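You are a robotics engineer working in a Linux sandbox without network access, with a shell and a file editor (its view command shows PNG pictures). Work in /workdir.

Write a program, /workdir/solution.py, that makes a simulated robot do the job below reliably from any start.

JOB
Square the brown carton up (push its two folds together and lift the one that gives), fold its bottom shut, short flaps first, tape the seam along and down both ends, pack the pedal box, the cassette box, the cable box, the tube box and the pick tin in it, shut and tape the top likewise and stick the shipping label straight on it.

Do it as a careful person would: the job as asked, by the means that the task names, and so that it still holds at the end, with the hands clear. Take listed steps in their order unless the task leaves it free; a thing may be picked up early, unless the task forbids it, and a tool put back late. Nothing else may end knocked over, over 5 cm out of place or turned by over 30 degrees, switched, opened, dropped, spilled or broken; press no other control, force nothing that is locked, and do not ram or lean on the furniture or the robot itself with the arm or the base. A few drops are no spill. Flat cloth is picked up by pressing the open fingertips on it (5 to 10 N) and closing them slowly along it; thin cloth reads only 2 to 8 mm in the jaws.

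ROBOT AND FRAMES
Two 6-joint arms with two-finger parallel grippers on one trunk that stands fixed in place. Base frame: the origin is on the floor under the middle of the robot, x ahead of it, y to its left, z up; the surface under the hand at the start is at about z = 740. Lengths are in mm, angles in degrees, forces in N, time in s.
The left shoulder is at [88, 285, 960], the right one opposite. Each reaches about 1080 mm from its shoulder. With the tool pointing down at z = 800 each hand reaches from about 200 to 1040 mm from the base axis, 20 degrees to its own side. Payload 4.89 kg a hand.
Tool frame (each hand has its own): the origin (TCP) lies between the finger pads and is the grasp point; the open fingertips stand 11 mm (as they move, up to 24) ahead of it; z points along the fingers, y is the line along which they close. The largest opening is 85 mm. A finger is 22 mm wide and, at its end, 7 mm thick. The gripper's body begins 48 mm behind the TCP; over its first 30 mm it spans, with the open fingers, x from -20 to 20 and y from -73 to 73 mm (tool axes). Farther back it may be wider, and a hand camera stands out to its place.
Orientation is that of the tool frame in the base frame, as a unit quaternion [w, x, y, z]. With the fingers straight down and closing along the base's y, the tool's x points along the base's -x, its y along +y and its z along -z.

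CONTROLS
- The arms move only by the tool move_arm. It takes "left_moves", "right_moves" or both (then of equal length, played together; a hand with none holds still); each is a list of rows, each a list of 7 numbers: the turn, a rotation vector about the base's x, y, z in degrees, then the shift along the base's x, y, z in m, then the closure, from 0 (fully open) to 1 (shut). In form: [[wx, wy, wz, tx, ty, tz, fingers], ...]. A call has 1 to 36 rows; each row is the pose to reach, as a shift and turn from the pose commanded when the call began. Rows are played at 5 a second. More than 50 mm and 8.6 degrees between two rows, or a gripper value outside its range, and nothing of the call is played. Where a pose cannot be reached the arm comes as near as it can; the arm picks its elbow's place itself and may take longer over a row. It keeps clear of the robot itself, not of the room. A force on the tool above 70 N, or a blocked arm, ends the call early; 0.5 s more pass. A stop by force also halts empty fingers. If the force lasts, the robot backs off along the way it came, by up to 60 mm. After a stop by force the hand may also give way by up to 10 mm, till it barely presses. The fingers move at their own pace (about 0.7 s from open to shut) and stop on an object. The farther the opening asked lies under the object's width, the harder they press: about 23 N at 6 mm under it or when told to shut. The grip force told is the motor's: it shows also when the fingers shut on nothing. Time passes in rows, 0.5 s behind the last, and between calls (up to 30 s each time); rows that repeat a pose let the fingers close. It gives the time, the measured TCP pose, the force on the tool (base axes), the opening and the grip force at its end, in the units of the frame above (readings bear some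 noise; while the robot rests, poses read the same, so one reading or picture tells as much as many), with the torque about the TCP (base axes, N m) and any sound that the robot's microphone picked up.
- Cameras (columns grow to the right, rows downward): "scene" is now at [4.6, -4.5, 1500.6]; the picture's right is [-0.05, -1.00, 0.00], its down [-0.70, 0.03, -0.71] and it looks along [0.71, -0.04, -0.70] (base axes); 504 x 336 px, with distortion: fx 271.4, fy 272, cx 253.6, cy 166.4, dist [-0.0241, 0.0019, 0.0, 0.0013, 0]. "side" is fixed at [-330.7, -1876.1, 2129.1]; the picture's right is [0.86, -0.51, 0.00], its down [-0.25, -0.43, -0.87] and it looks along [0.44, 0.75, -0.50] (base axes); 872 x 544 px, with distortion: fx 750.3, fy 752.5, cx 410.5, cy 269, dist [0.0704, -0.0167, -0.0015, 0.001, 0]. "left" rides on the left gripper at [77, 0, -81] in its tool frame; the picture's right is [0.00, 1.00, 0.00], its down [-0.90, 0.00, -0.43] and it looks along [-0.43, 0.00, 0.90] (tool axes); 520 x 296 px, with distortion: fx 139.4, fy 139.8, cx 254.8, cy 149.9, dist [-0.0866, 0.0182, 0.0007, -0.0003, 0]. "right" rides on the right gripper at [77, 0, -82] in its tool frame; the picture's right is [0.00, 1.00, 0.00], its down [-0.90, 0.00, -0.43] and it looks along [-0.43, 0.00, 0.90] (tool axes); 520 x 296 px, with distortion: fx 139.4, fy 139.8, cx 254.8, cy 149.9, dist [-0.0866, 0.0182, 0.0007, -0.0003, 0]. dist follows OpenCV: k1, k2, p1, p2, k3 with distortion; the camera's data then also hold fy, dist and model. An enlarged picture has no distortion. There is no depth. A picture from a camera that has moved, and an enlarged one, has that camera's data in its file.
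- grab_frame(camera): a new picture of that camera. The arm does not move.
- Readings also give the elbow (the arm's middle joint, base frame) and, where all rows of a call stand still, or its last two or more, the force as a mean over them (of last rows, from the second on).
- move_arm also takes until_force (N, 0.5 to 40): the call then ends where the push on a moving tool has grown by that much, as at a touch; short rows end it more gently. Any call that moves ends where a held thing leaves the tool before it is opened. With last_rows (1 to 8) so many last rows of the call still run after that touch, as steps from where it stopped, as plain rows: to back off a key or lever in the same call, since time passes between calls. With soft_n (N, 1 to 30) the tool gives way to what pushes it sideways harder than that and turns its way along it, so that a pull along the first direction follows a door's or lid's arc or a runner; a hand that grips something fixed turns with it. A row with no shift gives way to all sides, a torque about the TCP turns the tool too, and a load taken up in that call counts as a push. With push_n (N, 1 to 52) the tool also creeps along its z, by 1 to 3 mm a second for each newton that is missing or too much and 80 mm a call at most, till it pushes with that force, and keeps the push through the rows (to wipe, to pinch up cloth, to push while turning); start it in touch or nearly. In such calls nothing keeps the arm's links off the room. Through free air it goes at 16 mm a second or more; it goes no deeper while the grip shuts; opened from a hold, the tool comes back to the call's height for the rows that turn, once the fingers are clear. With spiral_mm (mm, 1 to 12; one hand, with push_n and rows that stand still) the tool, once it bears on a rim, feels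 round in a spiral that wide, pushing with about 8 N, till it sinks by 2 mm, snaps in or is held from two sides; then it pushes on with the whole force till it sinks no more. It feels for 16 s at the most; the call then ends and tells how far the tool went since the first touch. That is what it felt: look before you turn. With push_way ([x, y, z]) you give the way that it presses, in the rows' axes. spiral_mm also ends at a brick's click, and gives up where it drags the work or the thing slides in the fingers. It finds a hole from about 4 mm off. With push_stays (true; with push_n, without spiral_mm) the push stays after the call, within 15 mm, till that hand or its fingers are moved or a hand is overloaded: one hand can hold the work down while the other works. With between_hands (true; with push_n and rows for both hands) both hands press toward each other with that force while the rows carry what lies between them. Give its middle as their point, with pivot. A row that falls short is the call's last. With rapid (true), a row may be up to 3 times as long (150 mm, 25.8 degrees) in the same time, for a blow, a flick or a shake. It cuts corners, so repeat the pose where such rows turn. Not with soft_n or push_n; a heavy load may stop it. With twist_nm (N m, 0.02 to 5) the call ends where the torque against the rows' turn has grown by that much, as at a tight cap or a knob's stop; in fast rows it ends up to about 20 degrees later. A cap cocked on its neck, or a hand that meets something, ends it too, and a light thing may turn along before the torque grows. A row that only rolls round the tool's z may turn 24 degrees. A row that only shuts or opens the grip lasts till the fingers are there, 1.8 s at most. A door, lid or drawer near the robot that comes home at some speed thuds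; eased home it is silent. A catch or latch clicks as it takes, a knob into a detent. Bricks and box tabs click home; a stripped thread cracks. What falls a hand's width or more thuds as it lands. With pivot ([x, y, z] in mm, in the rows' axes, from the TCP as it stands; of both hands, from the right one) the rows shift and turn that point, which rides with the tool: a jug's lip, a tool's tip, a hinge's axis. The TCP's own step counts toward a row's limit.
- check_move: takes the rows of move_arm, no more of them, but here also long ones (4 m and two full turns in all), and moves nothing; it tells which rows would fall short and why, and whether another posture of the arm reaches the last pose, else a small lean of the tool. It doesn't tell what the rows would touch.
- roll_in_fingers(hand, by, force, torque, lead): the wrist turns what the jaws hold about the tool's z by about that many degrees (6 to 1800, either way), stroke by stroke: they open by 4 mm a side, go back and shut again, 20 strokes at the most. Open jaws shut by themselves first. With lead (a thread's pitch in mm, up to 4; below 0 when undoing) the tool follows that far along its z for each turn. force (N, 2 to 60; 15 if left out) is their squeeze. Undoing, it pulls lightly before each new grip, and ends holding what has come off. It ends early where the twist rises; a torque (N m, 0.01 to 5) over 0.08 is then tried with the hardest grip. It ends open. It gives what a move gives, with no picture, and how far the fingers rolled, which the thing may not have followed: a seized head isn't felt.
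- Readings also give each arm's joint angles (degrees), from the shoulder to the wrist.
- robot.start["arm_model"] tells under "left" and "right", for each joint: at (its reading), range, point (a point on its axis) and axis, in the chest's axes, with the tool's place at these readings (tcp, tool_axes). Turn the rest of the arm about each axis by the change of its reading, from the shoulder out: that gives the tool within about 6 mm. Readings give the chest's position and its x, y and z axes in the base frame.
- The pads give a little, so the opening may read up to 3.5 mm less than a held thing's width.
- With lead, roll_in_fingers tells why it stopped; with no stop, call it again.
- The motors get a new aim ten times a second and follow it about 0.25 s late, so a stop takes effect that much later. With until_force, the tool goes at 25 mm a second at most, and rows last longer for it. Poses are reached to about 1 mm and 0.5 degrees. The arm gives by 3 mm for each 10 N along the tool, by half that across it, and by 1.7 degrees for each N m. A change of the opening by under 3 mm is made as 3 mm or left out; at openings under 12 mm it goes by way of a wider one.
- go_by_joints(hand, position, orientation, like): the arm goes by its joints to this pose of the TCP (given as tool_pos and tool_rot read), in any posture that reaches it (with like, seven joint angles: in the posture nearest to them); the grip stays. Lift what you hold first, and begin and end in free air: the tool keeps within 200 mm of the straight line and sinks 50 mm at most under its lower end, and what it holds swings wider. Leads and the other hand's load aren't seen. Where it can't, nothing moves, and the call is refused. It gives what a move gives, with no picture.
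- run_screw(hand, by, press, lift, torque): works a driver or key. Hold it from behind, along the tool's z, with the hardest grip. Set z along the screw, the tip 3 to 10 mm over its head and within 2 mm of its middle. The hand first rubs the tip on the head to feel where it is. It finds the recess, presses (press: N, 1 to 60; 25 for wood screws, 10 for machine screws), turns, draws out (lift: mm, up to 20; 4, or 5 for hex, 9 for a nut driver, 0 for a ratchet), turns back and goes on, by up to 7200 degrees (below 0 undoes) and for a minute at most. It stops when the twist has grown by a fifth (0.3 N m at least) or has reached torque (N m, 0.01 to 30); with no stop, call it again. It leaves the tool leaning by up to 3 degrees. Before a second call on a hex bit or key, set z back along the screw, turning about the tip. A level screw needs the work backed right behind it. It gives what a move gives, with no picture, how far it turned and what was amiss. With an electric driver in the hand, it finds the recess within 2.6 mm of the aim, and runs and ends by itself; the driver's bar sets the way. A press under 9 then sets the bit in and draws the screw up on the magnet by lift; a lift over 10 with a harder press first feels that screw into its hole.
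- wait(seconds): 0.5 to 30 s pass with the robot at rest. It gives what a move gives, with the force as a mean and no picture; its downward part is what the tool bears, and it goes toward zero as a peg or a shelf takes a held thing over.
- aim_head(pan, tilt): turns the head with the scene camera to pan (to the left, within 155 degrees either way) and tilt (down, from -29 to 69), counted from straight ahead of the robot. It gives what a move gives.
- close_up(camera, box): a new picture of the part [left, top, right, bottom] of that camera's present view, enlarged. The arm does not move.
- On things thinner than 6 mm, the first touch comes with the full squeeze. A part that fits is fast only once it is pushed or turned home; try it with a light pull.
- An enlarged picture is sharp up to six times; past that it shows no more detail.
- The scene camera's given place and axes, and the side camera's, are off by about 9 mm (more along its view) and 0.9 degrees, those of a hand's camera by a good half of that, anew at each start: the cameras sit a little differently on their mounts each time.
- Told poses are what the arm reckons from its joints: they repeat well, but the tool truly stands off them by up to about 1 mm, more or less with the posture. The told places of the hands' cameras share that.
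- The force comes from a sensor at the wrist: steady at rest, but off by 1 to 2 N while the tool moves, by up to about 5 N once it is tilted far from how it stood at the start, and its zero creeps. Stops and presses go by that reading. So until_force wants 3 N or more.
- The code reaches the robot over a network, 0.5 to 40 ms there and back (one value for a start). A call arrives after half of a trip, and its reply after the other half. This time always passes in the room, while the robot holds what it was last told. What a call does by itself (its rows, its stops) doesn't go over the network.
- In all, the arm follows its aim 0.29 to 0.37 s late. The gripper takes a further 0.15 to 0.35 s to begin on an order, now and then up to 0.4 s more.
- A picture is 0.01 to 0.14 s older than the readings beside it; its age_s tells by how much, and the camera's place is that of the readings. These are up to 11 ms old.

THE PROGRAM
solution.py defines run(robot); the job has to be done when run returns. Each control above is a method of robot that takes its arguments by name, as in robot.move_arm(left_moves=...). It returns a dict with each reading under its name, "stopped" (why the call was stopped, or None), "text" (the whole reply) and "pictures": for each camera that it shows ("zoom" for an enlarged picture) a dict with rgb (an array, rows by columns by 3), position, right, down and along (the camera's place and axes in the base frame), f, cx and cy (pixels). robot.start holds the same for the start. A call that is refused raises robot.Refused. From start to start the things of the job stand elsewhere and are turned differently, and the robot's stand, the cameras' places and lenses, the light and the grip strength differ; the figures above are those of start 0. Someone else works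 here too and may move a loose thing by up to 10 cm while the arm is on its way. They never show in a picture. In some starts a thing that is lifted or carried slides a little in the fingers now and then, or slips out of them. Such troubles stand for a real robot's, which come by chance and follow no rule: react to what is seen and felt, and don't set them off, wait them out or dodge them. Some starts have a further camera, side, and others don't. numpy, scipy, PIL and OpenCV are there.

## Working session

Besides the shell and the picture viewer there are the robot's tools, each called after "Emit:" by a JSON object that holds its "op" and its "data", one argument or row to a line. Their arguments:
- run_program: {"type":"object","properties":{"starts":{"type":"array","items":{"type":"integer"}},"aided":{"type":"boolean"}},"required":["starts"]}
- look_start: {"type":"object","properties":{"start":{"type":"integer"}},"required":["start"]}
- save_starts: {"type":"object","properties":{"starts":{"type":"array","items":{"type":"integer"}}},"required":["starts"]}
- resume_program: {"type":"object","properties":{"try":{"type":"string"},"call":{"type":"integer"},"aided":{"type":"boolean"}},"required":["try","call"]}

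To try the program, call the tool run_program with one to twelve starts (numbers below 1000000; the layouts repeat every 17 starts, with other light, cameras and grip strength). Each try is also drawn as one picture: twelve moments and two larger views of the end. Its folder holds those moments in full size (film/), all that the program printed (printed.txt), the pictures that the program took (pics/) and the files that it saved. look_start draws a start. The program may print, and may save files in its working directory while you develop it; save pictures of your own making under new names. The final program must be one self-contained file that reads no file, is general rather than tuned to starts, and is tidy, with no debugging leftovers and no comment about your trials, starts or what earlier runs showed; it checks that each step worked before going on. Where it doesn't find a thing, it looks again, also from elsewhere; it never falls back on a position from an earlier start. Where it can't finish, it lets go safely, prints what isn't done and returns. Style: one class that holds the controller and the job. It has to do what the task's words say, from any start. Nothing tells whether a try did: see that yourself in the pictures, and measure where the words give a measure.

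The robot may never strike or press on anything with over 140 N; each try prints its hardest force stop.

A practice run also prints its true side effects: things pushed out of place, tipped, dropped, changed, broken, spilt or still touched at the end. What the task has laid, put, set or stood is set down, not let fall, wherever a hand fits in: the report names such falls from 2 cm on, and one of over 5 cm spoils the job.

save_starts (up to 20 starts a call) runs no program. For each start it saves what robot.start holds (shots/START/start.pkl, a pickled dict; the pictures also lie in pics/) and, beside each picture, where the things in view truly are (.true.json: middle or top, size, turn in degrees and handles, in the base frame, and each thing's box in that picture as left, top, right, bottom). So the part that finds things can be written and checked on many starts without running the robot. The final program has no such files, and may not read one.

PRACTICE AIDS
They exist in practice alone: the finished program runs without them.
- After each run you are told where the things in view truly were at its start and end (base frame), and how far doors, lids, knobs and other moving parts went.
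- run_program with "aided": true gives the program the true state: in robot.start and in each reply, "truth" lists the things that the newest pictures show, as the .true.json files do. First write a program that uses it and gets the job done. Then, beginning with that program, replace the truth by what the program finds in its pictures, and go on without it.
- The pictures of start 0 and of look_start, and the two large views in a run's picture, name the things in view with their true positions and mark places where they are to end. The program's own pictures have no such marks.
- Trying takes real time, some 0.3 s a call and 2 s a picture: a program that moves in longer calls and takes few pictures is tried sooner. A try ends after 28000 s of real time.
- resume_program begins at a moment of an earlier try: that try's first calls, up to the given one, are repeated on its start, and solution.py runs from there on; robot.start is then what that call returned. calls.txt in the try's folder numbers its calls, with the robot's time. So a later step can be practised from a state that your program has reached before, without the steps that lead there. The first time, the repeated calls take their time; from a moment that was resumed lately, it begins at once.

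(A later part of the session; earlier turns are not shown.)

```bash
cd /workdir && cat src/2_robot.py
```

```text
class CartonPacker:
    """The controller of both arms, and the job. Whatever goes wrong is raised as a RuntimeError."""

    def __init__(self, robot):
        self.robot, self.state, self.heard = robot, robot.start, ""
        self.table = 740.0
        self.aim = {hand: self.pose(hand) for hand in SIDE}
        self.loads, self.hold, self.fallen = {}, None, set()
        self.lenses, self.gains = {}, {}
        self.mounts = {camera: np.zeros(6) for camera in (SCENE, LEFT, RIGHT)}
        self.boxes = {}  # the items as seen from above, in the carton's frame
        self.places, self.work_spot, self.turning_spot = {}, None, None
        self.gun_home, self.first_hub, self.tape_cut = None, None, False
        self.level, self.height = 0.0, 0.0  # of the standing carton: its walls' middle and their top
        self.sights = {item.name: Sight(lambda view, _, item=item: spot_item(without_tools(view, self.places), item),
                                        300, 0.72, LEFT, 450) for item in ITEMS}
        self.sights.update({
            LABEL: Sight(lambda view, _: spot_block(view, "white", LABEL_SIZE, LABEL_LEVEL), 340, 0.75, RIGHT, -450),
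            GUN: Sight(lambda view, _: spot_gun(view, self.places.get(GUN)), 560, 0.6, RIGHT, -300),
            FLAT: Sight(spot_flat_carton, 620, 0.4, RIGHT, 0),
            CARTON: Sight(self.spot_carton, 560, 0.5, RIGHT, 0)})

    # -------------------------------------------------------------------------------------- motion

    def call(self, control, **arguments):
        try:
            reply = getattr(self.robot, control)(**arguments)
        except self.robot.Refused as refusal:
            raise RuntimeError(f"{control} was refused: {refusal}") from refusal
        if "left_tool_pos" in reply:
            self.state = reply
        self.heard += " ".join(row for row in reply["text"].splitlines() if "heard" in row)
        return reply

    def pose(self, hand):
        w, x, y, z = self.state[hand + "_tool_rot"]
        return Pose(vec(*self.state[hand + "_tool_pos"]) - Z * self.table,
                    Rotation.from_quat([x, y, z, w]).as_matrix(), self.state[hand + "_grip_width"])

    def force(self, hand):
        return vec(*self.state[hand + "_wrist_force"])

    def settle(self, *hands):
        """Count the next moves from where the hands are."""
        for hand in hands:
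            self.aim[hand] = self.pose(hand)._replace(opening=self.aim[hand].opening)

    def rows(self, hand, poses):
        p, R, _ = self.aim[hand]
        return [[*rotvec(pose.R @ R.T).tolist(), *((pose.p - p) / 1000).tolist(),
                 float(np.clip(1 - pose.opening / OPEN, 0, 1))] for pose in poses]

    def move(self, left=(), right=(), frame=None, step=45.0, turn=8.0, **guard):
        """Take the hands through their way points, pair by pair. False if a guarded move met something."""
        ways = {hand: [placed(frame, pose) for pose in way] for hand, way in ((LEFT, left), (RIGHT, right)) if way}
        paths = {hand: [self.aim[hand]] for hand in ways}
        for index in range(max(map(len, ways.values()))):
            legs = {hand: (paths[hand][-1], completed(way[min(index, len(way) - 1)], paths[hand][-1]))
                    for hand, way in ways.items()}
            count = int(np.ceil(max(max(distance(*leg) / step, angle_between(*leg) / turn, 1)
                                    for leg in legs.values()) - 1e-6))
            for hand, leg in legs.items():
                paths[hand] += [between(*leg, (row + 1) / count) for row in range(count)]
        for first in range(1, max(map(len, paths.values())), 36):
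            stopped = self.send({hand: path[first:first + 36] for hand, path in paths.items()}, guard)
            self.check_loads(stopped or "")
            if stopped and "left the tool" in stopped:
                # Fingers that only rested on something have come off it.
                row = first + int(re.search(r"row (\d+)", stopped)[1]) - 1
                return self.move(**{hand: path[row:] for hand, path in paths.items()}, step=step, turn=turn, **guard)
            if stopped and guard:
                return False
            if stopped:
                raise RuntimeError(stopped)
        return True

    def send(self, paths, guard):
        """One call of move_arm; gives why it was stopped, if it was."""
        rows = {hand + "_moves": self.rows(hand, path) for hand, path in paths.items()}
        stopped = self.call("move_arm", **rows, **guard)["stopped"]
        self.aim.update({hand: path[-1] for hand, path in paths.items()})
        if stopped:
            # A stop also relaxes a resting hand that presses on something.
            resting = {hand: self.aim[hand] for hand in SIDE.keys() - paths}
            self.settle(LEFT, RIGHT)
            for hand, aim in resting.items():
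                if distance(self.aim[hand], aim) > 3:
                    self.call("move_arm", **{hand + "_moves": self.rows(hand, [aim])})
                    self.aim[hand] = aim
        if any(distance(self.pose(hand), self.aim[hand]) > 15 or angle_between(self.pose(hand), self.aim[hand]) > 6
               for hand in paths):
            self.settle(*paths)
            raise RuntimeError("a pose is out of reach")
        return stopped

    def check_loads(self, stopped):
        for hand in list(self.loads):
            told = "left the tool" in stopped and f"{hand} hand" in stopped
            if told or self.pose(hand).opening < self.aim[hand].opening + 2:
                self.fallen.add(self.loads[hand].name)
                raise RuntimeError(f"the {self.loads.pop(hand).name} slipped out of the fingers")

    def in_reach(self, hand, way):
        return "every row is in reach" in self.call("check_move", **{hand + "_moves": self.rows(hand, way)})["text"]

    def go(self, hand, *way, **options):
        return self.move(**{hand: way}, **options)

    def off(self, hand, shift):
        """The hand's present aim, shifted."""
        return shifted(self.aim[hand], shift)

    def grip(self, opening, *hands):
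        self.move(**{hand: [Pose(opening=opening)] * 4 for hand in hands})

    def let_go(self, hand, opening):
        self.loads.pop(hand, None)
        self.grip(opening, hand)

    def bear(self, hand, direction, force, unloaded, stiffness, travel):
        """Shift the hand along a direction until it pushes with about that force; gives the shift."""
        shift = 0.0
        for _ in range(4):
            missing = force - (unloaded - self.force(hand)) @ direction
            change = np.clip(shift + missing / stiffness, -travel, travel) - shift
            if abs(missing) < 0.15 * force or abs(change) < 0.3:
                break
            self.go(hand, self.off(hand, direction * change), Pose())
            shift += change
        return shift

    def park(self, *hands):
        """Up, as far as the arms reach, and out of the scene camera's way."""
        with suppress(RuntimeError):
            self.move(**{hand: [self.off(hand, Z * np.clip(TRAVEL - 40 - self.aim[hand].p[2], 0, 80))]
                         for hand in hands})
        ways = {}
        for hand in hands:
            (p, R, _), roll = self.aim[hand], self.state[hand + "_joint angles"][-1]
            unwinding = [Pose(R=R @ rot(Z, -roll / 2))] if abs(roll) > 130 else []
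            ways[hand] = [Pose(reachable(hand, p, max(p[2], TRAVEL - 40), R)), *unwinding,
                          Pose(vec(600, 560 * SIDE[hand], TRAVEL + 30), down()), Pose()]
        self.move(**ways)
        self.settle(*hands)

    def put_back(self, hand):
        """Set what the hand carries down where it was taken from."""
        rest = self.loads[hand].rest
        self.go(hand, self.off(hand, Z * np.clip(TRAVEL + 100 - self.aim[hand].p[2], 0, 130)),
                Pose(reachable(hand, rest.p, TRAVEL + 30)), Pose(rest.p + Z * 160, rest.R))
        self.lower_load(hand)

    def lower_load(self, hand):
        rest = self.loads[hand].rest
        if self.go(hand, Pose(rest.p + Z * 40), step=20, until_force=12):
            self.go(hand, Pose(rest.p - Z * 15), step=5, until_force=4)
        self.let_go(hand, rest.opening)
        self.go(hand, self.off(hand, Z * 100))

    def release(self, *hands):
        """Set down whatever these hands hold, and take them clear."""
        if self.hold:
            apart, self.hold = rot(Z, self.hold.yaw) @ Y, None
            self.move(**{hand: [self.off(hand, -Z * 35)] for hand in SIDE}, step=8, until_force=6)
            self.move(**{hand: [self.off(hand, apart * 30 * SIDE[hand])] for hand in SIDE}, step=6)
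        for hand in sorted(hands, key=lambda hand: -self.aim[hand].p[2]):
            if hand in self.loads:
                with suppress(RuntimeError):
                    self.put_back(hand)
            else:
                self.grip(min(OPEN, self.pose(hand).opening + 16), hand)
            with suppress(RuntimeError):
                self.park(hand)

    def attempt(self, step, *arguments, tries=3, hands=(LEFT, RIGHT)):
        """Do a step; if it fails, take the hands clear and do it again."""
        for _ in range(tries - 1):
            try:
                return step(*arguments)
            except RuntimeError as trouble:
                print(f"Trying again: {trouble}.")
                self.release(*hands)
        return step(*arguments)

    # ------------------------------------------------------------------------------------- looking

    def view_of(self, picture):
        return View(picture["rgb"].astype(np.float32), vec(*picture["position"]) - Z * self.table,
                    np.column_stack([picture[axis] for axis in ("right", "down", "along")]),
                    picture["f"], vec(picture["cx"], picture["cy"]))

    def look(self, camera, point, span):
        """A close-up about so wide around a point, in balanced colours."""
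        if camera != SCENE or camera not in self.lenses:
            self.lenses[camera] = self.view_of(self.call("grab_frame", camera=camera)["pictures"][camera])
        whole = remounted(self.lenses[camera], self.mounts[camera])
        size = vec(*whole.rgb.shape[1::-1])
        half = size / 2 * min(1.0, whole.f * span / max(1.0, (point - whole.origin) @ whole.axes[:, 2]) / size[0])
        middle = np.clip(project(whole, point), half, size - half)
        box = [round(edge) for edge in (*(middle - half), *(middle + half))]
        view = self.view_of(self.call("close_up", camera=camera, box=box)["pictures"]["zoom"])
        wood = view.rgb[coloured(view.rgb, "wood")]
        if camera not in self.gains and len(wood) > 5000:
            self.gains[camera] = (WOOD / np.median(wood, 0)).astype(np.float32)
        return remounted(view._replace(rgb=view.rgb * self.gains.get(camera, 1)), self.mounts[camera])

    def glance(self, name, camera=SCENE, point=None, width=0):
        """One look for a thing, by default where it was last; its place or None."""
        spot, span, least_fit, _, _ = self.sights[name]
        point = self.places[name].p if point is None else point
        found = spot(self.look(camera, point, max(width, span)), point)
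        if found and width > span:
            found = spot(self.look(camera, found.place.p, span), found.place.p)
        return found.place if found and found.fit > least_fit else None

    def find(self, name):
        """Look for a thing where it was last, then all over the table, then with a hand's camera."""
        _, _, _, hand, first = self.sights[name]
        last = [self.places[name].p] if name in self.places else []
        points = last + search_areas(first)
        looks = [(SCENE, point, 0) for point in last] + [(SCENE, point, 700) for point in points]
        for camera, point, width in looks + [(hand, point, 700) for point in points[:4]]:
            if camera == hand:
                self.park(hand)
                self.go(hand, Pose(reachable(hand, point, TRAVEL + 30), opening=OPEN), Pose())
            place = self.glance(name, camera, point, width)
            if place:
                self.places[name] = place
                return place
        raise RuntimeError(f"the {name} is nowhere to be seen")

    def recheck(self, name):
        """A look past the hands; gives the thing's known place, unless it is seen to have moved."""
        seen = self.glance(name)
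        if seen and not same_place(seen, self.places[name]):
            self.places[name] = seen
        return self.places[name]

    def approach(self, name, hover, *hands):
        """Bring hands near a thing that has just been found, anew if it is moved meanwhile; gives its place."""
        for _ in range(4):
            place = self.places[name]
            hover(place)
            seen = self.glance(name)
            if seen and same_place(seen, place):
                return place
            self.park(*hands)
            if same_place(self.find(name), place):
                hover(self.places[name])
                return self.places[name]
        raise RuntimeError(f"the {name} does not stay in its place")

    def spot_carton(self, view, point):
        """The erected carton, as high as it stands now."""
        near = Place(vec(*point[:2], self.height / 2), self.places[CARTON].yaw)
        size = (2 * HALF_WIDTH, 2 * HALF_LENGTH, self.height)
        found = spot_box(view, near, size, 24, 6)
        if found.fit < 0.75:
            elsewhere = spot_box(view, near, size, 114, 30)
            found = elsewhere if elsewhere.fit > found.fit + 0.1 else found
        return found._replace(place=Place(vec(*found.place.p[:2], 0), found.place.yaw))

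    def survey(self):
        """Get the cameras and the table's height right."""
        self.park(LEFT, RIGHT)
        self.call("aim_head", pan=0, tilt=46)
        self.look(SCENE, MIDDLE, 900)
        self.find(GUN)
        self.calibrate()
        if abs(self.feel_table()) > 3:
            self.calibrate()

    def feel_table(self):
        """Correct the table's height by a light touch beside the flat carton; gives the correction."""
        carton, (room, _, edge) = self.find(FLAT), self.map_table()
        spots = at(carton, outline(FLAT_HALF_WIDTH + 40, FLAT_HALF_LENGTH + 40, 10))
        stretch = np.min([np.linalg.norm(spots - shoulder, axis=1) for shoulder in SHOULDER.values()], 0)
        spots = spots[(spots[:, 0] > edge + 30) & (stretch < 860)]
        spot = spots[np.argmax(np.minimum(room(spots), 90) - np.linalg.norm(spots - MIDDLE, axis=1) / 3)]
        hand = LEFT if spot[1] > 0 else RIGHT
        self.go(hand, tips_at(reachable(hand, spot, 200), down()), tips_at(spot + Z * 60, down()), Pose())
        unloaded = self.force(hand)
        if self.go(hand, tips_at(spot - Z * 40, down()), step=10, until_force=4):
            raise RuntimeError("the table was not felt")
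        self.bear(hand, -Z, 5, unloaded, 1.5, 8)
        correction = self.pose(hand).p[2] - tip_reach(SHUT)
        self.park(hand)
        self.table += correction
        self.settle(LEFT, RIGHT)
        self.lenses.clear()
        return correction

    def map_table(self):
        """How far points are from all things but the carton, and from the tall ones; the table's front edge."""
        gun, label = self.find(GUN), self.find(LABEL)
        discs = [(at(gun, (x, 0, 0)), 14) for x in range(-55, 80, 15)]
        discs += [(at(gun, GUN_HUB), 55), (at(gun, GUN_ROLLER), 20), (label.p, 85)]
        view = self.look(SCENE, MIDDLE, 1100)
        tall = np.any([coloured(view.rgb, colour) for colour in COLOURS], 0)
        return (room_around(view, tall | coloured(view.rgb, "white"), discs), room_around(view, tall, discs),
                front_edge(view))

    def landmarks(self):
        """Printed level patches for each hand's camera, as the scene camera sees them."""
        label = self.find(LABEL)
        return {LEFT: [(shifted(self.find(item.name), Z * item.size[2] / 2), vec(*item.size[:2]) / 2 - 3)
                       for item in ITEMS],
                RIGHT: [(Place(at(label, (x, 0, 0)), label.yaw), vec(30, 40)) for x in (-35, 35)]}

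    def calibrate(self):
        """Find how the cameras sit on their mounts, by comparing their views of the same print."""
        self.mounts = {camera: np.zeros(6) for camera in self.mounts}
        marks, spans = self.landmarks(), {LEFT: 400, RIGHT: 300}
        middles = {hand: np.mean([patch.p for patch, _ in marks[hand]], 0) for hand in SIDE}
        anchors = {hand: self.look(SCENE, middles[hand], spans[hand]) for hand in SIDE}
        views = {hand: [] for hand in SIDE}
        for yaw, height, aside in ((-90, 220, 60), (0, 170, 0), (90, 120, -30)):
            self.move(**{hand: [Pose(reachable(hand, middle - down(yaw) @ vec(50, aside, 0), middle[2] + height),
                                     down(yaw), OPEN), Pose()] for hand, middle in middles.items()})
            for hand in SIDE:
                views[hand].append(self.look(hand, middles[hand], spans[hand] * (height + 100) / 280))
        self.park(LEFT, RIGHT)
        again = self.landmarks()
        if any(distance(old[0], new[0]) > 6 for hand in SIDE for old, new in zip(marks[hand], again[hand])):
            raise RuntimeError("something was moved while the cameras were compared")
        mounts = mount_errors(marks, anchors, views)
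        if not mounts:
            raise RuntimeError("the cameras do not agree")
        self.mounts = mounts
```

```bash
cd /workdir && sed -n 1,380p src/3_job.py
```

```text
    # --------------------------------------------------------------------------- squaring it up

    def plan_squaring(self):
        """Where there is room to square the carton up, and a function for how crowded a place is for it."""
        room, tall_room, edge = self.map_table()
        rim = outline(FLAT_HALF_WIDTH, FLAT_HALF_LENGTH, 20)

        def cost(state):
            place = Place(vec(*state[:2], 0), state[2])
            folds, walls = at(place, ENDS * FLAT_HALF_LENGTH), at(place, ENDS * HALF_LENGTH - X * 30)
            return (10 * cramped(room(at(place, rim)), 12) + cramped(room(folds), 35) + cramped(tall_room(folds), 75)
                    + cramped(tall_room(walls), 90) + 5 * cramped(folds[:, 0], edge + 70)
                    + 5 * cramped(state[0], edge + 95) + np.sum(((state - vec(705, 0, 0)) / vec(7, 9, 2)) ** 2))

        def crowding(place):
            return 20 * cramped(room(at(place, rim)), 12) + cramped(place.p[0], edge + 100)

        x, y, yaw = min(product(range(660, 781, 10), range(-100, 101, 10), range(-20, 21, 5)), key=cost)
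        return Place(vec(x, y, 0), yaw), crowding

    def plan_standing(self):
        """Choose where the erected carton is turned over, and where it is worked on."""
        room, tall_room, edge = self.map_table()

        def cost(middle, hands, needed, give):
            return (cramped(room(middle), 155) + cramped(tall_room(middle + hands), needed)
                    + cramped(middle[0], edge + 100) + np.sum(((middle - (705, -15, 0)) / (4, give, 1)) ** 2))

        walls = np.vstack([ENDS @ rot(Z, yaw).T * HALF_LENGTH for yaw in (0, 25, WORK_YAW)])
        spots = [vec(x, y, 0) for x, y in product(range(670, 716, 5), range(-50, 71, 5))]
        self.turning_spot = min(spots, key=lambda spot: cost(spot, outline(65, 160, 30), 45, 12))
        self.work_spot = Place(min((spot for spot in spots if spot[1] <= 10),
                                   key=lambda spot: cost(spot, walls, 80, 3)), WORK_YAW)

    def slide_flat_carton(self, goal, crowding):
        """Slide and turn the flat carton under two fingertips, stroke by stroke."""
        def on_top(place, hand, height):
            point = at(Place(place.p, place.yaw - skew), (0, 105 * SIDE[hand], height))
            return touching(point, -Z, rot(X, -15 * SIDE[hand]) @ down())

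        for _ in range(8):
            start = self.find(FLAT)
            if distance(start, goal) < 15 and abs(wrap(start.yaw - goal.yaw)) < 5:
                return
            stroke = sliding_route(start, goal, crowding)[:8]
            skew = (stroke[-1].yaw + start.yaw) / 2
            self.move(**{hand: [Pose(reachable(hand, on_top(start, hand, 0).p, 220), opening=SHUT),
                                on_top(start, hand, 45), Pose()] for hand in SIDE})
            if same_place(self.recheck(FLAT), start):
                unloaded = {hand: self.force(hand) for hand in SIDE}
                self.move(**{hand: [on_top(start, hand, 10), Pose()] for hand in SIDE}, step=12)
                heights = {hand: 10 - self.bear(hand, -Z, 7, unloaded[hand], 2.5, 6) for hand in SIDE}
                self.move(**{hand: [on_top(place, hand, heights[hand]) for place in stroke] for hand in SIDE}, step=15)
                self.places[FLAT] = stroke[-1]
            self.park(LEFT, RIGHT)
        raise RuntimeError("the flat carton does not slide into place")

    def push_folds(self, flat, firmness):
        """Push the folds together until the right one rises, and follow it up."""
        self.move(frame=flat, step=20, **{hand: [on_fold(hand, FLAT_HALF_LENGTH + 10, 8)] for hand in SIDE})
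        self.move([on_fold(LEFT, FLAT_HALF_LENGTH + gap, 4) for gap in (10, -2)],
                  [on_fold(RIGHT, FLAT_HALF_LENGTH + gap, 7) for gap in (10, -2)], flat, step=4)
        left, right = [], []
        for angle, squeeze in ((8, 4 + firmness), (16, 8 + firmness), (26, 4), (35, 2), (45, 1.5), (55, 1), (65, 0),
                               (75, 0), (90, 0)):
            y, lean = FLAT_HALF_LENGTH - 74 * (1 - cos(angle)) - squeeze, np.interp(angle, (45, 85), (15, 40))
            left.append(on_fold(LEFT, y, 4 + 14 * (sin(lean) - sin(15)), lean))
            right.append(on_fold(RIGHT, y, 2 + 148 * sin(angle), np.interp(angle, (35, 90), (15, 60))))
        self.move(left, right, flat, step=10)

    def take_by_end_walls(self, flat):
        """Change to a hold on both end walls without letting the carton fold up again."""
        self.hold = Hold(*flat.p[:2], flat.yaw, LYING, LOW_PITCH, 115)
        outward = rot(Z, flat.yaw) @ Y
        self.go(LEFT, self.off(LEFT, outward * 15 + Z * 40), step=20)
        near, *nearer = (on_end_wall(LEFT, LYING, LOW_PITCH, gap) for gap in (136, 124, 115))
        self.go(LEFT, shifted(near, Z * 10)._replace(opening=SHUT), *nearer, frame=flat, step=20)
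        middle, high = vec(0, -116, LYING), Z * 60
        first, upright = on_fold(RIGHT, 0, 0, 60), on_end_wall(RIGHT, LYING, 0, 0)
        corner = rot(Y, LOW_PITCH) @ X * 42
        way = [touching(middle + high, Y, between(first, upright, share).R) for share in np.linspace(0, 1, 13)]
        way += [touching(middle + high + (corner - high) * share, Y, rot(Y, LOW_PITCH * share) @ upright.R)
                for share in np.linspace(0, 1, 9)[1:]]
        way += [touching(middle + corner * (1 - share), Y, rot(Y, LOW_PITCH) @ upright.R, OPEN * share)
                for share in np.linspace(0, 1, 7)[1:]]
        self.go(RIGHT, *way, frame=flat, step=8, turn=8.5)
        self.carry(gap=110)

    def open_carton(self, firmness):
        """From the flat carton to a square one that lies on its side between the hands."""
        self.plan_standing()
        goal, crowding = self.plan_squaring()
        self.slide_flat_carton(goal, crowding)
        flat = self.approach(FLAT, lambda place: self.move(frame=place, **{
            hand: [on_fold(hand, FLAT_HALF_LENGTH + 10, z) for z in (150, 60, 60)] for hand in SIDE}), LEFT, RIGHT)
        if distance(flat, goal) > 25:
            raise RuntimeError("the flat carton has been moved")
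        self.push_folds(flat, next(firmness))
        self.take_by_end_walls(flat)
        lying = shifted(flat, Z * LYING)
        size = (2 * FLAT_HALF_WIDTH, 2 * HALF_LENGTH, 2 * HALF_WIDTH)
        found = spot_box(self.look(SCENE, lying.p, 560), lying, size, 12, 3)
        if found.fit < 0.35 or self.squeeze() < 2:
            self.carry(gap=170, step=8)
            raise RuntimeError("the carton did not open")

    def overfold(self, angle):
        """Shear the held carton past square, so that its creases spring back to square."""
        shears = np.linspace(0, angle, 9)
        self.move(step=12, **{hand: [self.off(hand, vec(sin(shear) * across, (cos(shear) - 1) * 110 * SIDE[hand], 0))
                                     for shear in (*shears[1:], *shears[-2::-1])]
                              for hand, across in ((LEFT, 70), (RIGHT, -150))})

    def square_up(self):
        """From the flat carton to a square one that stands bottom up."""
        self.attempt(self.open_carton, iter((0, 2, 3, 1)), tries=4)
        self.tip_over(157)
        self.overfold(52)
        self.set_down(BOTTOM_UP)
        self.level, self.height = BOTTOM_UP, BOTTOM_UP + HINGE + 2
        self.bring_to_work()

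    # ------------------------------------------------------------- the carton between the hands

    def carry(self, step=20, **changes):
        """Move the hands as one pair on the carton's end walls."""
        start, self.hold = self.hold, self.hold._replace(**changes)
        turn = abs(self.hold.yaw - start.yaw) + abs(self.hold.pitch - start.pitch)
        holds = [Hold(*hold) for hold in np.linspace(start, self.hold, int(turn / 7.5) + 2)[1:]]
        self.move(**{hand: [holding(hand, hold) for hold in holds] for hand in SIDE}, step=step)

    def squeeze(self):
        """The force with which the hands press the carton between them."""
        return (self.force(LEFT) - self.force(RIGHT)) @ rot(Z, self.hold.yaw) @ Y / 2

    def flank(self, pitch):
        """Bring the hands beside the standing carton's end walls."""
        def beside(place, up):
            return Hold(*place.p[:2], place.yaw, self.level + up, pitch, 140)

        self.find(CARTON)
        place = self.approach(CARTON, lambda seen: self.move(
            **{hand: [holding(hand, beside(seen, 130))] for hand in SIDE}), LEFT, RIGHT)
        self.hold = beside(place, 130)
        self.carry(level=self.level, step=40)

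    def seize(self, pitch):
        """With the hands beside the end walls: pitch them and take hold."""
        self.carry(pitch=pitch)
        idle = self.squeeze()
        self.carry(gap=110)
        if self.squeeze() - idle < 3:
            raise RuntimeError("the carton is not between the hands")

    def set_down(self, level):
        self.carry(level=level + 8)
        self.carry(level=level, step=4)
        self.carry(gap=128, step=6)

    def tip_over(self, level):
        """Turn the held carton by a quarter in the air, its near side upward."""
        self.carry(level=level)
        self.carry(x=self.turning_spot[0], y=self.turning_spot[1], yaw=0, pitch=LOW_PITCH + 90)

    def bring_to_work(self):
        """With the hands beside the standing carton: set it on the work spot."""
        level = self.hold.level
        self.seize(-10)
        self.carry(level=level + 6)
        self.carry(x=self.work_spot.p[0], y=self.work_spot.p[1], yaw=self.work_spot.yaw)
        self.set_down(level)
        self.carry(level=level + 50, gap=145)
        self.places[CARTON], self.hold = self.work_spot, None
        self.park(LEFT, RIGHT)
        self.find(CARTON)

    def on_work_spot(self, place):
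        return distance(place, self.work_spot) < 24 and abs(place.yaw - self.work_spot.yaw) < 8

    def centre_carton(self):
        """Find the standing carton, and fetch it back if it has been moved off the work spot."""
        if not self.on_work_spot(self.find(CARTON)):
            self.flank(-10)
            self.bring_to_work()

    def approach_carton(self, hover, *hands):
        self.centre_carton()
        place = self.approach(CARTON, hover, *hands)
        if not self.on_work_spot(place):
            raise RuntimeError("the carton has been moved")
        return place

    def turn_upright(self):
        """Two quarter turns, from bottom up to bottom down."""
        def take_hold():
            self.flank(LOW_PITCH)
            self.seize(LOW_PITCH)

        self.attempt(take_hold)
        self.tip_over(157)
        self.set_down(LYING)
        self.seize(LOW_PITCH)
        self.tip_over(110)
        self.set_down(UPRIGHT + 2)
        self.level, self.height = UPRIGHT, UPRIGHT + HINGE + 2
        self.bring_to_work()

    # ---------------------------------------------------------------------------------- the flaps

    def fold_short_flaps(self):
        """Crease both short flaps, then hold them shut: the right hand lies across one, the left presses the other."""
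        hinge = self.level + HINGE

        def creasing(hand, angle, back=0.0, up=0.0):
            side, lean = SIDE[hand], 40 if hand == LEFT else np.interp(angle, (0, 60), (0, 10))
            return rolling_on_flap(vec(0, (110 + back) * side, hinge + up), Y * side, angle, 54,
                                   rot(X, -lean * side) @ down(-90 * side), 40, angle / 45)

        def across(angle, lean, up=0.0):
            point, _ = on_flap(vec(-33, -110, hinge), -Y, angle, 63)
            return tips_at(point + vec(0, -2 * cos(angle), up), rot(X, lean) @ down(), OPEN, (0, -46))

        def pressing(angle, back=0.0, up=0.0):
            return rolling_on_flap(vec(6, 110 + back, hinge + up), Y, angle, 60, rot(X, -55) @ down(-90), SHUT,
                                   angle / 30)

        def hover(place):
            self.move([Pose(vec(0, 190, hinge + 130), rot(X, -40) @ down(-90), 40)],
                      [Pose(vec(0, -150, hinge + 120), down(90), 40)], place)

        carton = self.approach_carton(hover, LEFT, RIGHT)
        self.move(frame=carton, **{hand: [creasing(hand, 0, 22), creasing(hand, 0, 10)] for hand in SIDE})
        self.move(frame=carton, step=15, **{hand: [creasing(hand, angle) for angle in range(0, 101, 10)]
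                                            for hand in SIDE})
        self.move(frame=carton, step=30, **{hand: [*(creasing(hand, angle) for angle in (80, 60, 40)),
                                                   creasing(hand, 30, 10, 25)] for hand in SIDE})
        carton = self.recheck(CARTON)
        self.move([pressing(35, 10, 35), pressing(35)], [across(35, 0, 35), across(35, 0)], carton, step=30)
        angles = range(40, 91, 10)
        self.move([pressing(angle) for angle in (*angles, 99)],
                  [*(across(angle, min(14, 0.7 * (angle - 35))) for angle in (*angles, 94)),
                   *(across(94 + 3 * share, 14 - 14 * share) for share in (0.25, 0.5, 0.75, 1))], carton, step=15)

    def fold_long_flaps(self, splayed):
        """Fold the far long flap with the left hand, then the near one with the right, which ends on both."""
        hinge = self.level + HINGE + CARD

        def on_far(angle, y=42.0, back=0.0):
            point, inward = on_flap(vec(74, y, hinge), X, angle, np.interp(angle, (0, 30), (68, 62)))
            return touching(point + X * back + inward * angle / 30, inward, rot(Y, 25) @ rot(X, -30) @ down(-90))

        def on_near(angle, back=0.0, up=0.0):
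            point, _ = on_flap(vec(-74, -30, hinge), -X, angle, np.interp(angle, (0, 60), (65, 56)))
            return tips_at(point + vec(18 - back, 0, up), rot(X, 25) @ down(90), 36, (11, 0))

        carton = self.places[CARTON]
        along = rot(Z, carton.yaw) @ Y
        self.go(LEFT, self.off(LEFT, Z * 35 + along * 45), self.off(LEFT, Z * 40 + along * 90),
                placed(carton, on_far(0, 160, 30)))
        carton = self.recheck(CARTON)
        self.go(LEFT, on_far(0, back=25), on_far(0, back=5), frame=carton)
        angles = (0, 5, 10, 15, *range(20, 91, 10))
        if not self.move([placed(carton, on_far(angle)) for angle in angles],
                         [self.off(RIGHT, -Z * np.interp(angle, (0, 40), (0, 6))) for angle in angles],
                         step=15, until_force=14):
            raise RuntimeError("the far long flap jams")
        self.move([self.off(LEFT, -Z * 7)], [self.off(RIGHT, Z * 100), placed(carton, on_near(-splayed, 12, 50)),
                                             placed(carton, on_near(-splayed, 12))])
        if not self.go(RIGHT, *(on_near(angle) for angle in (*range(-splayed, 91, 10), 94)),
                       frame=carton, step=15, until_force=15):
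            raise RuntimeError("the near long flap jams")

    def shut(self, splayed):
        """Fold the upper flaps shut, the short ones first; the left hand is left holding them."""
        self.height = self.level + HINGE + 2
        self.fold_short_flaps()
        self.fold_long_flaps(splayed)
        carton, self.height = self.places[CARTON], self.level + LID
        axes = rot(Z, carton.yaw)
        self.go(LEFT, self.off(LEFT, axes @ vec(0, 10, 25)), placed(carton, on_seam(self.height, 17)), step=20)
        unloaded = self.force(LEFT)
        self.go(LEFT, on_seam(self.height, -3), frame=carton, step=10)
        self.go(RIGHT, self.off(RIGHT, axes @ vec(0, -15, 30)), self.off(RIGHT, axes @ vec(-150, -40, 70)),
                Pose(vec(600, -420, TRAVEL), down(90)))
        self.hold_seam(unloaded)

    def hold_seam(self, unloaded):
        """Make the left hand's touch on the long flaps a firm one, and see that they are down under it."""
        self.bear(LEFT, -Z, 15, unloaded, 2.0, 7)
        pressed, seen = self.force(LEFT)[2] - unloaded[2], self.glance(CARTON)
        if not seen or pressed < 9 or self.pose(LEFT).p[2] > on_seam(self.height, 5).p[2]:
            raise RuntimeError("the flaps are not shut")
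        self.places[CARTON] = seen

    def splay_near_flap(self):
        """Bend the near long flap outward, out of the packing hand's way, while the far one is held."""
        def astride(hand, angle=0.0, up=0.0, opening=30.0):
            side, swing = SIDE[hand], rot(Y, SIDE[hand] * angle)
            hinge = vec(74 * side, 35 * side, UPRIGHT + HINGE + CARD)
            return Pose(hinge + swing @ vec(2 * side, 0, 69 + up), swing @ down(-90 * side), opening)

        carton = self.approach_carton(lambda seen: self.move(
            frame=seen, **{hand: [astride(hand, up=90), astride(hand, up=55)] for hand in SIDE}), LEFT, RIGHT)
        if not self.move([astride(LEFT)], [astride(RIGHT)], carton, step=20, until_force=8):
            raise RuntimeError("the fingers do not get astride the long flaps")
        self.grip(SHUT, LEFT, RIGHT)
        self.go(RIGHT, *(astride(RIGHT, angle, 0, SHUT) for angle in (*np.linspace(0, 75, 11), 66, 56, 47, SPLAY)),
                frame=carton)
        self.grip(30, RIGHT)
        self.go(RIGHT, astride(RIGHT, SPLAY, 65), frame=carton)
        self.grip(30, LEFT)
        self.go(LEFT, astride(LEFT, up=65), frame=carton)
        self.park(LEFT, RIGHT)

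    # ------------------------------------------------------------------------------------- taping

    def approach_gun(self, hover):
        place = self.approach(GUN, hover, RIGHT)
        self.gun_home = self.gun_home or place
        return place

    def grip_handle(self, grip):
        if not self.go(RIGHT, grip, step=15, until_force=12):
            raise RuntimeError("the fingers do not get round the tape gun's handle")
        self.grip(8, RIGHT)
        if not 12 < self.pose(RIGHT).opening < 28:
            raise RuntimeError("the tape gun's handle is not in the fingers")

    def turn_gun(self, goal_of):
        """Slide the tape gun round on the table, from where it is found to the place that follows from that."""
        def upright(place, up=0.0):
            return placed(place, Pose(vec(25, 0, 2 + up), down()))

        place = self.approach_gun(lambda seen: self.go(
            RIGHT, upright(seen, 230)._replace(opening=45), upright(seen, 90), Pose()))
        self.grip_handle(upright(place))
        self.places[GUN] = goal_of(place)
        self.go(RIGHT, upright(self.places[GUN]), step=12, turn=4)
        self.grip(45, RIGHT)
        self.park(RIGHT)
        self.find(GUN)

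    def tidy_gun(self):
        self.recover_gun()
        place = self.find(GUN)
        if distance(place, self.gun_home) > 15 or abs(wrap(place.yaw - self.gun_home.yaw)) > 6:
            self.turn_gun(lambda _: self.gun_home)

    def locate_gun(self):
        """Look at the fallen tape gun from several sides; gives how it lies."""
        carton, view = self.places[CARTON], self.look(SCENE, MIDDLE, 1300)
        glimpses = sorted((middle_of(view, patch, GUN_LEVEL) for patch in blobs(coloured(view.rgb, "red"), 6)),
                          key=lambda point: np.linalg.norm(point - self.gun_home.p))
        glimpses = [point for point in glimpses if point[0] < 1250 and point[1] < carton.p[1] + 170]
        for point in (*glimpses[:2], carton.p + vec(240, -60, 0), self.gun_home.p, carton.p + vec(-20, -130, 0)):
            views = [self.look(SCENE, point, 700)]
            for x, y, yaw in ((30, -70, 0), (30, 70, 0), (0, 40, 90)):
                R = rot(Y, -np.interp(point[0], (750, 1000), (0, 18))) @ down(yaw)
                self.go(RIGHT, Pose(reachable(RIGHT, point + vec(x, y, 0), TRAVEL, R), R, OPEN), Pose())
                views.append(self.look(RIGHT, point, 760))
            found = spot_fallen_gun(views)
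            if found and found.fit > 0.55 and found.place.p[1] < carton.p[1] + 200:
                return found.place
        raise RuntimeError("the tape gun is nowhere to be seen")

    def come_over(self, pose, height):
        """Take the right hand over everything, and down to some height over a pose."""
        self.go(RIGHT, pose._replace(p=reachable(RIGHT, pose.p, TRAVEL - 30, pose.R)), shifted(pose, Z * height), Pose())

    def press_on(self, point, force):
        pose = poking(point)
        self.come_over(pose, 40)
        unloaded = self.force(RIGHT)
        self.go(RIGHT, shifted(pose, -Z * 20), step=8, until_force=3)
        self.bear(RIGHT, -Z, force, unloaded, 2.0, 8)

    def topple_gun(self, gun):
        """Tip the tape gun over from its edge onto its plate, with a fingertip on its roll."""
        across = -unit(gun.R[:, 2] * vec(1, 1, 0))
```

```bash
cd /workdir && sed -n 380,742p src/3_job.py
```

```text
        across = -unit(gun.R[:, 2] * vec(1, 1, 0))
        self.press_on(gun.p + gun.R @ GUN_ROLL + across * 8 + Z * 53, 6)
        self.go(RIGHT, *(self.off(RIGHT, across * shift + Z * rise) for shift, rise in ((30, 0), (60, -14), (60, 80))),
                step=10)

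    def drag_gun(self, gun):
        """Draw the tape gun past the carton and then toward its place, with a fingertip on its roll."""
        roll, carton = gun.p + gun.R @ GUN_ROLL, self.places[CARTON]
        past = carton.p + vec(215 * np.sign(roll[0] - carton.p[0]), -200, 0)
        way = ((past if roll[1] > past[1] + 60 else at(self.gun_home, GUN_ROLL)) - roll) * vec(1, 1, 0)
        self.press_on(roll + Z * 28, 12)
        self.go(RIGHT, self.off(RIGHT, unit(way) * min(150, np.linalg.norm(way))), step=10, until_force=14)
        self.go(RIGHT, self.off(RIGHT, Z * 60))

    def swing_gun(self, gun):
        """Lift the tape gun and lay it down upright where it belongs; False if the hand cannot get at it."""
        carton, label, height = self.places[CARTON], self.places[LABEL], self.level + HINGE + FLAP
        obstacles = [Box(carton.p + Z * height / 2, rot(Z, carton.yaw), (2 * HALF_WIDTH, 2 * HALF_LENGTH, height)),
                     Box(label.p - Z * 37, rot(Z, label.yaw), FEEDER_SIZE),
                     Box(gun.p + gun.R @ GUN_ROLL, gun.R, (150, 106, 58))]
        for lean, facing in product((48, 24, 0, -24, -42), (0, 180)):
            way = swinging_way(gun, within_wrist_range(self.gun_home), lean, facing)
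            grip = way[0]._replace(opening=45)
            if hand_gap(grip, obstacles) > 2 and self.in_reach(RIGHT, [shifted(grip, Z * 60), *way]):
                self.come_over(grip, 60)
                self.grip_handle(grip)
                self.go(RIGHT, *way, step=15, turn=6)
                self.grip(45, RIGHT)
                return self.go(RIGHT, self.off(RIGHT, Z * 100))
        return False

    def recover_gun(self):
        """If the tape gun has fallen, bring it back to where and how it lay."""
        for _ in range(8):
            if GUN not in self.fallen:
                return
            gun = self.locate_gun()
            place, ends = Place(vec(*gun.p[:2], GUN_LEVEL), heading_of(gun.R[:, 0])), [-X * 55, GUN_ROLLER]
            if gun.R[2, 2] > 0.98 and max(np.linalg.norm(at(place, ends) - at(self.gun_home, ends), axis=1)) < 150:
                self.places[GUN] = place
                self.fallen.remove(GUN)
                self.park(RIGHT)
                self.tidy_gun()
            elif abs(gun.R[2, 1]) > 0.6:
                self.topple_gun(gun)
            elif not self.swing_gun(gun):
                self.drag_gun(gun)
            self.park(RIGHT)
        raise RuntimeError("the tape gun cannot be set right")

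    def take_gun(self):
        """Grip the tape gun and bring it to the carton's far end."""
        def hover(place):
            over = placed(place, gun_grip())
            self.go(RIGHT, Pose(reachable(RIGHT, over.p, 250), down(90), 45), shifted(over, Z * 110), Pose())

        if wrist_slack(self.find(GUN)) < 12:
            self.turn_gun(within_wrist_range)
        grip = placed(self.approach_gun(hover), gun_grip())
        self.go(RIGHT, shifted(grip, Z * 60))
        self.grip_handle(grip)
        self.loads[RIGHT], self.first_hub = Load(GUN, grip._replace(opening=50)), self.look_at_hub()
        self.go(RIGHT, *(self.off(RIGHT, Z * up) for up in (12, 25, 40, 60)),
                *carrying_way(gun_grip(), self.places[GUN], self.places[CARTON]), Pose(), step=30, turn=7)

    def return_gun(self):
        grip, carton = self.check_grip_on_gun(), self.places[CARTON]
        over = (placed(carton, with_roller_at(grip, y, self.height + 70, lean)) for y, lean in ((150, 35), (-140, -5)))
        self.go(RIGHT, *over, *carrying_way(grip, self.places[GUN], carton)[1::-1], turn=7)
        self.lower_load(RIGHT)

    def look_at_hub(self):
        hand = self.pose(RIGHT)
        return hub_offset(self.look(RIGHT, hand.p + hand.R @ vec(50, 0, 40), 380), hand)

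    def check_grip_on_gun(self):
        """Look how the tape gun sits in the fingers by now; gives that grip."""
        slide = self.look_at_hub() - self.first_hub
        grip = gun_grip(slide * (np.hypot(slide[0], slide[2]) > 5 or abs(slide[3]) > 3))
        self.loads[RIGHT] = Load(GUN, placed(self.places[GUN], grip)._replace(opening=50))
        return grip

    def run_tape(self):
        """One strip: up the far end wall, along the seam and down the near end wall, where it is cut."""
        carton, top, grip = self.places[CARTON], self.height, self.check_grip_on_gun()
        along = rot(Z, carton.yaw) @ Y

        def roll(*way, **options):
            """Take the roller through points (along the seam, over the top, the handle's lean)."""
            poses = (with_roller_at(grip, y, top + z, lean) for y, z, lean in way)
            return self.go(RIGHT, *poses, frame=carton, **options)

        if angle_between(grip, gun_grip()) > 15 or distance(grip, gun_grip()) > 35:
            raise RuntimeError("the tape gun has slid in the fingers")

        # The tape sticks where the roller presses, so each face is felt for first. Corners are passed clear.
        roll((-145, -53, -5), step=30)
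        unloaded = self.force(RIGHT)
        roll((-124, -53, -5), step=6)
        carton = shifted(carton, along * (self.bear(RIGHT, along, 6.5, unloaded, 0.6, 12) - 2))
        roll((-122, -4, -5), step=10)
        roll((-127, 2, -5), (-126, 11, -5), (-118, 19, -5), (-105, 19, -5), (-105, 19, -5), step=6)
        unloaded = self.force(RIGHT)
        roll((-105, 12, -5), step=4)
        grip = shifted(grip, X * self.bear(RIGHT, -Z, 7, unloaded, 2.5, 12))
        if not roll((-20, 12, 0), step=10, until_force=8):
            self.go(RIGHT, self.off(RIGHT, Z * 15), step=10)
            roll((-20, 24, 0), (-20, 12, 0), step=10)

        # Now the tape holds the flaps, and the left hand makes way and keeps the carton from sliding.
        self.go(LEFT, self.off(LEFT, Z * 20 + along * 10), placed(carton, beside_seam(top, 22)))
        idle = self.force(LEFT)
        self.go(LEFT, beside_seam(top, -8), frame=carton, step=6)
        self.bear(LEFT, -Z, 26, idle, 2.3, 8)
        roll((60, 10.5, 25), (104, 9, 42), step=12)
        roll((114, 12, 46), (124, 11, 52), (133, 6, 58), (133, -6, 58), step=6)
        unloaded = self.force(RIGHT)
        roll((124, -8, 58), step=6)
        carton = shifted(carton, -along * (self.bear(RIGHT, -along, 6.5, unloaded, 0.8, 12) - 2))
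        roll((122, -51, 58), step=6)

        # Tilting the gun brings its blade onto the tape.
        roll((122, -51, 50), turn=3)
        self.heard = ""
        for lean in range(47, 28, -3):
            roll((122, -51, lean), turn=1.5)
            if "snap" in self.heard:
                break
        else:
            raise RuntimeError("the tape does not tear off")
        self.tape_cut = True
        roll((150, -48, lean + 3), step=10)
        self.go(LEFT, self.off(LEFT, vec(30, 60, 60)))
        self.park(LEFT)

    def is_taped(self):
        """Look at the seam and both end walls; the far one shows only to the right hand's camera."""
        carton, top = self.find(CARTON), self.height
        view = self.look(SCENE, carton.p + Z * top / 2, 480)
        covers = [tape_cover(view, carton, (0, -105, top), (0, 105, top)),
                  tape_cover(view, carton, (0, HALF_LENGTH, top - 10), (0, HALF_LENGTH, top - 38))]
        self.go(RIGHT, Pose(at(carton, (-115, -288, top + 110)), rot(X, 25) @ down(), OPEN), Pose())
        view = self.look(RIGHT, at(carton, (0, -HALF_LENGTH, top - 25)), 300)
        covers.append(tape_cover(view, carton, (0, -HALF_LENGTH, top - 10), (0, -HALF_LENGTH, top - 38)))
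        self.park(RIGHT)
        return min(covers) > 0.8

    def keep_flaps_down(self):
        """Put the left hand on the long flaps, unless it is still there from folding them."""
        if distance(self.aim[LEFT], placed(self.places[CARTON], on_seam(self.height, -6))) > 25:
            self.park(LEFT)
            carton = self.approach_carton(lambda seen: self.go(LEFT, on_seam(self.height, 110, 70), frame=seen), LEFT)
            unloaded = self.force(LEFT)
            self.go(LEFT, on_seam(self.height, 15, 70), on_seam(self.height, -3), frame=carton, step=10)
            self.hold_seam(unloaded)

    def lay_strip(self):
        """Tape the seam, put the tape gun down and look at the work."""
        self.attempt(self.recover_gun, tries=2)
        if not self.tape_cut:
            self.keep_flaps_down()
            self.take_gun()
            self.run_tape()
            self.return_gun()
        self.park(LEFT, RIGHT)
        self.tape_cut = False
        if not self.is_taped():
            raise RuntimeError("the tape does not cover the seam and both ends")

    def tape(self):
        self.gun_home = None
        self.attempt(self.lay_strip, tries=6, hands=[RIGHT])
        self.attempt(self.tidy_gun)

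    # ------------------------------------------------------------------------------------ packing

    def inspect(self, point):
        """Look down on a point of the carton's frame from three sides, and note how the items there lie."""
        carton, views = self.places[CARTON], []
        for x, y, yaw in ((35, -45, 0), (35, 75, 0), (45, -40, -90)):
            eye = reachable(LEFT, at(carton, point + vec(x, y, 0)), 220)
            self.go(LEFT, Pose(eye, down(carton.yaw + yaw), OPEN), Pose())
            view = self.look(LEFT, at(carton, (*point[:2], 30)), 520)
            views.append(seen_from(carton, without_tools(view, self.places)))
        for item in ITEMS:
            found = spot_in_space(views, item)
            if found and found.fit > 0.6:
                self.boxes[item.name] = found.place

    def on_tray(self, item, grasp):
        """The hand's pose with an item at its place on the tray."""
        (x, y, _), yaw = self.places[item.name]
        return placed(Place(vec(x, y, TRAY_FLOOR), wrap(yaw, 180)), grasp.grip)

    def lift_item(self, item, grasp, pose):
        """Take an item from just above it, and lift it higher than the flaps."""
        if not self.go(LEFT, pose, step=10, until_force=8):
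            raise RuntimeError(f"the fingers do not get round the {item.name}")
        self.grip(grasp.size[1] - 8, LEFT)
        if abs(self.pose(LEFT).opening - grasp.size[1]) > 5:
            raise RuntimeError(f"the {item.name} is not in the fingers")
        self.loads[LEFT] = Load(item.name, self.on_tray(item, grasp))
        self.go(LEFT, self.off(LEFT, Z * 10), self.off(LEFT, Z * 35), self.off(LEFT, Z * 125),
                Pose(reachable(LEFT, pose.p, OVER_FLAPS + grasp.grip.p[2], pose.R)))
        return grasp

    def pick(self, item):
        """Take an item that stands on the tray."""
        grasp = grasp_on(item.size, item.depth, 16)

        def hover(place):
            pose = self.on_tray(item, grasp)
            self.go(LEFT, pose._replace(p=reachable(LEFT, place.p, 220)), shifted(pose, Z * (item.depth + 60)), Pose())

        self.find(item.name)
        self.approach(item.name, hover, LEFT)
        self.go(LEFT, self.off(LEFT, -Z * 45))
        return self.lift_item(item, grasp, self.on_tray(item, grasp))

    def locate(self, item):
        """Look for a fallen item, in the carton first; gives how it lies, in the carton's frame."""
        carton, last = self.places[CARTON], self.places[item.name].p
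        view = without_tools(self.look(SCENE, MIDDLE, 1300), self.places)
        glimpses = [middle_of(view, patch, 30) for patch in blobs(coloured(view.rgb, item.colour), 3)]
        glimpses.sort(key=lambda point: np.linalg.norm(point - (carton.p + last) / 2))
        self.boxes.pop(item.name, None)
        for point in (carton.p, *glimpses, last, *at(carton, outline(170, 200, 200)[::2])):
            self.inspect((point - carton.p) @ rot(Z, carton.yaw))
            if item.name in self.boxes:
                if not is_inside(self.boxes[item.name].p):
                    self.inspect(self.boxes[item.name].p)
                return self.boxes[item.name]
        raise RuntimeError(f"the {item.name} is nowhere to be seen")

    def retrieve(self, item):
        """Take an item from wherever it has fallen; None if it lies well in the carton, out of the fingers' reach."""
        carton, box = self.places[CARTON], self.locate(item)
        others = [other for other in self.boxes.values() if other is not box]
        room, grasp, pose = best_grasp(box, others, 2 - carton.yaw)
        if room < -1 and is_packed(box):
            self.park(LEFT)
            return None
        del self.boxes[item.name]
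        pose = placed(carton, pose)
        self.go(LEFT, pose._replace(p=reachable(LEFT, raised(pose, 230).p, 230, pose.R)),
                raised(pose, max(140, pose.p[2] + 45)))
        return self.lift_item(item, grasp, pose)

    def stow(self, item, grasp):
        """Lower the held item into the carton until it stands on something, let go and see how it lies."""
        room, box, goal = best_slot(grasp, [box for box in self.boxes.values() if is_inside(box.p)])
        if room < -4:
            raise RuntimeError(f"there is no room for the hand with the {item.name}")
        entry = raised(goal, OVER_FLAPS + grasp.grip.p[2])
        self.go(LEFT, entry, frame=self.places[CARTON])
        carton = self.recheck(CARTON)
        self.go(LEFT, entry, raised(goal, max(120 + grasp.grip.p[2], goal.p[2] + 30)), frame=carton, step=30)
        if self.go(LEFT, raised(goal, goal.p[2] + 25), frame=carton, step=10, until_force=8):
            self.go(LEFT, Pose(goal.p - Z * 12), frame=carton, step=8, until_force=4)
        if self.pose(LEFT).p[2] > goal.p[2] + 28:
            self.go(LEFT, entry, frame=carton)
            raise RuntimeError(f"the {item.name} does not go down into the carton")
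        self.let_go(LEFT, goal.opening)
        self.boxes[item.name] = box
        self.go(LEFT, raised(goal, goal.p[2] + 40), frame=carton, step=10)
        self.go(LEFT, entry, frame=carton)
        self.inspect(np.zeros(3))
        self.park(LEFT)
        if not is_packed(self.boxes[item.name]):
            raise RuntimeError(f"the {item.name} does not lie well in the carton")

    def pack_item(self, item, ways_to_take):
        self.centre_carton()
        grasp = next(ways_to_take)(item)
        if grasp:
            self.stow(item, grasp)

    def pack(self):
        self.attempt(self.splay_near_flap)
        for item in ITEMS:
            self.attempt(self.pack_item, item, iter([self.pick] + 4 * [self.retrieve]), tries=5)

    # ---------------------------------------------------------------------------------- the label

    def take_label(self):
        """Pinch the label where it stands out over the feeder's edge, and lift it off."""
        def pinch(back=0.0, up=0.0):
            return tips_at(vec(-66 - back, 0, 7 + up), pinching(0, 25))._replace(opening=36)

        def hover(place):
            self.go(RIGHT, Pose(reachable(RIGHT, at(place, (-140, 0, 0)), 295), down(place.yaw - 90), 36),
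                    placed(place, pinch(55, 80)), Pose())

        self.centre_carton()
        self.find(LABEL)
        place = self.approach(LABEL, hover, RIGHT)
        if not self.go(RIGHT, pinch(40), pinch(), frame=place, step=10, until_force=6):
            raise RuntimeError("the fingers do not get round the label's end")
        self.grip(SHUT, RIGHT)
        self.go(RIGHT, self.off(RIGHT, rot(Z, place.yaw) @ vec(-17, 0, 170)), step=8)
        self.go(RIGHT, Pose(vec(650, -400, TRAVEL), pinching(50, 45)), Pose(vec(700, -200, TRAVEL), pinching(100, 45)),
                step=25, turn=5)
        if self.glance(LABEL):
            raise RuntimeError("the label is still on its feeder")

    def stick_label(self):
        """Let the label's far end touch, lay the rest down over it, let go and dab it on."""
        self.attempt(self.take_label)
        carton, top, R = self.recheck(CARTON), self.height + 2, pinching(90, 45)

        def laying(y, height, opening=SHUT):
            return tips_at(vec(-36, y, top + height), R)._replace(opening=opening)

        def dabbing(y, height):
            return tips_at(vec(-36, y, top + height), rot(X, -15) @ down(-90))

        self.go(RIGHT, laying(25, 160), frame=carton, step=25, turn=5)
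        self.go(RIGHT, laying(25, 123), *(laying(80 - 136 * cos(angle), 136 * sin(angle)) for angle in (50, 35, 20, 5)),
                frame=carton, step=8)
        self.go(LEFT, dabbing(50, 100), dabbing(50, 15), frame=carton)
        unloaded = self.force(LEFT)
        self.go(LEFT, dabbing(50, -2), frame=carton, step=5)
        depth = -2 - self.bear(LEFT, -Z, 8, unloaded, 2.0, 6)
        self.go(RIGHT, *[laying(-56, 14, 12)] * 4, laying(-90, 18, 12), frame=carton, step=5)
        self.go(RIGHT, self.off(RIGHT, vec(-25, -50, 70)), Pose(vec(700, -300, TRAVEL), pinching(100, 45)))
        self.park(RIGHT)
        for y in (68, 25, 0, -25, -48, -68):
            self.go(LEFT, self.off(LEFT, Z * 14), placed(carton, dabbing(y, 12)))
            self.go(LEFT, dabbing(y, depth), Pose(), frame=carton, step=6)
        self.park(LEFT)
        carton = self.find(CARTON)
        found = spot_block(self.look(SCENE, carton.p + Z * top, 420), "white", LABEL_SIZE, self.height)
        if not found or found.fit < 0.8 or abs(wrap(found.place.yaw - carton.yaw - 90, 180)) > 5:
            raise RuntimeError("the label does not lie flat and straight on the carton")

    # ------------------------------------------------------------------------------------ the job

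    def steps(self):
        return [("look the table over", lambda: self.attempt(self.survey)),
                ("square the carton up", self.square_up),
                ("fold the bottom shut", lambda: self.attempt(self.shut, 0)),
                ("tape the bottom", self.tape),
                ("turn the carton upright", self.turn_upright),
                ("pack the five things", self.pack),
                ("fold the top shut", lambda: self.attempt(self.shut, 40)),
                ("tape the top", self.tape),
                ("stick the label on", self.stick_label)]

    def work(self):
        steps = self.steps()
        for index, (_, step) in enumerate(steps):
            try:
                step()
            except Exception as trouble:
                print(f"Giving up: {trouble}. Not done: {'; '.join(name for name, _ in steps[index:])}.")
                with suppress(RuntimeError):
                    self.release(LEFT, RIGHT)
                return
        print("The carton is packed, taped and labelled.")


def run(robot):
    CartonPacker(robot).work()
```

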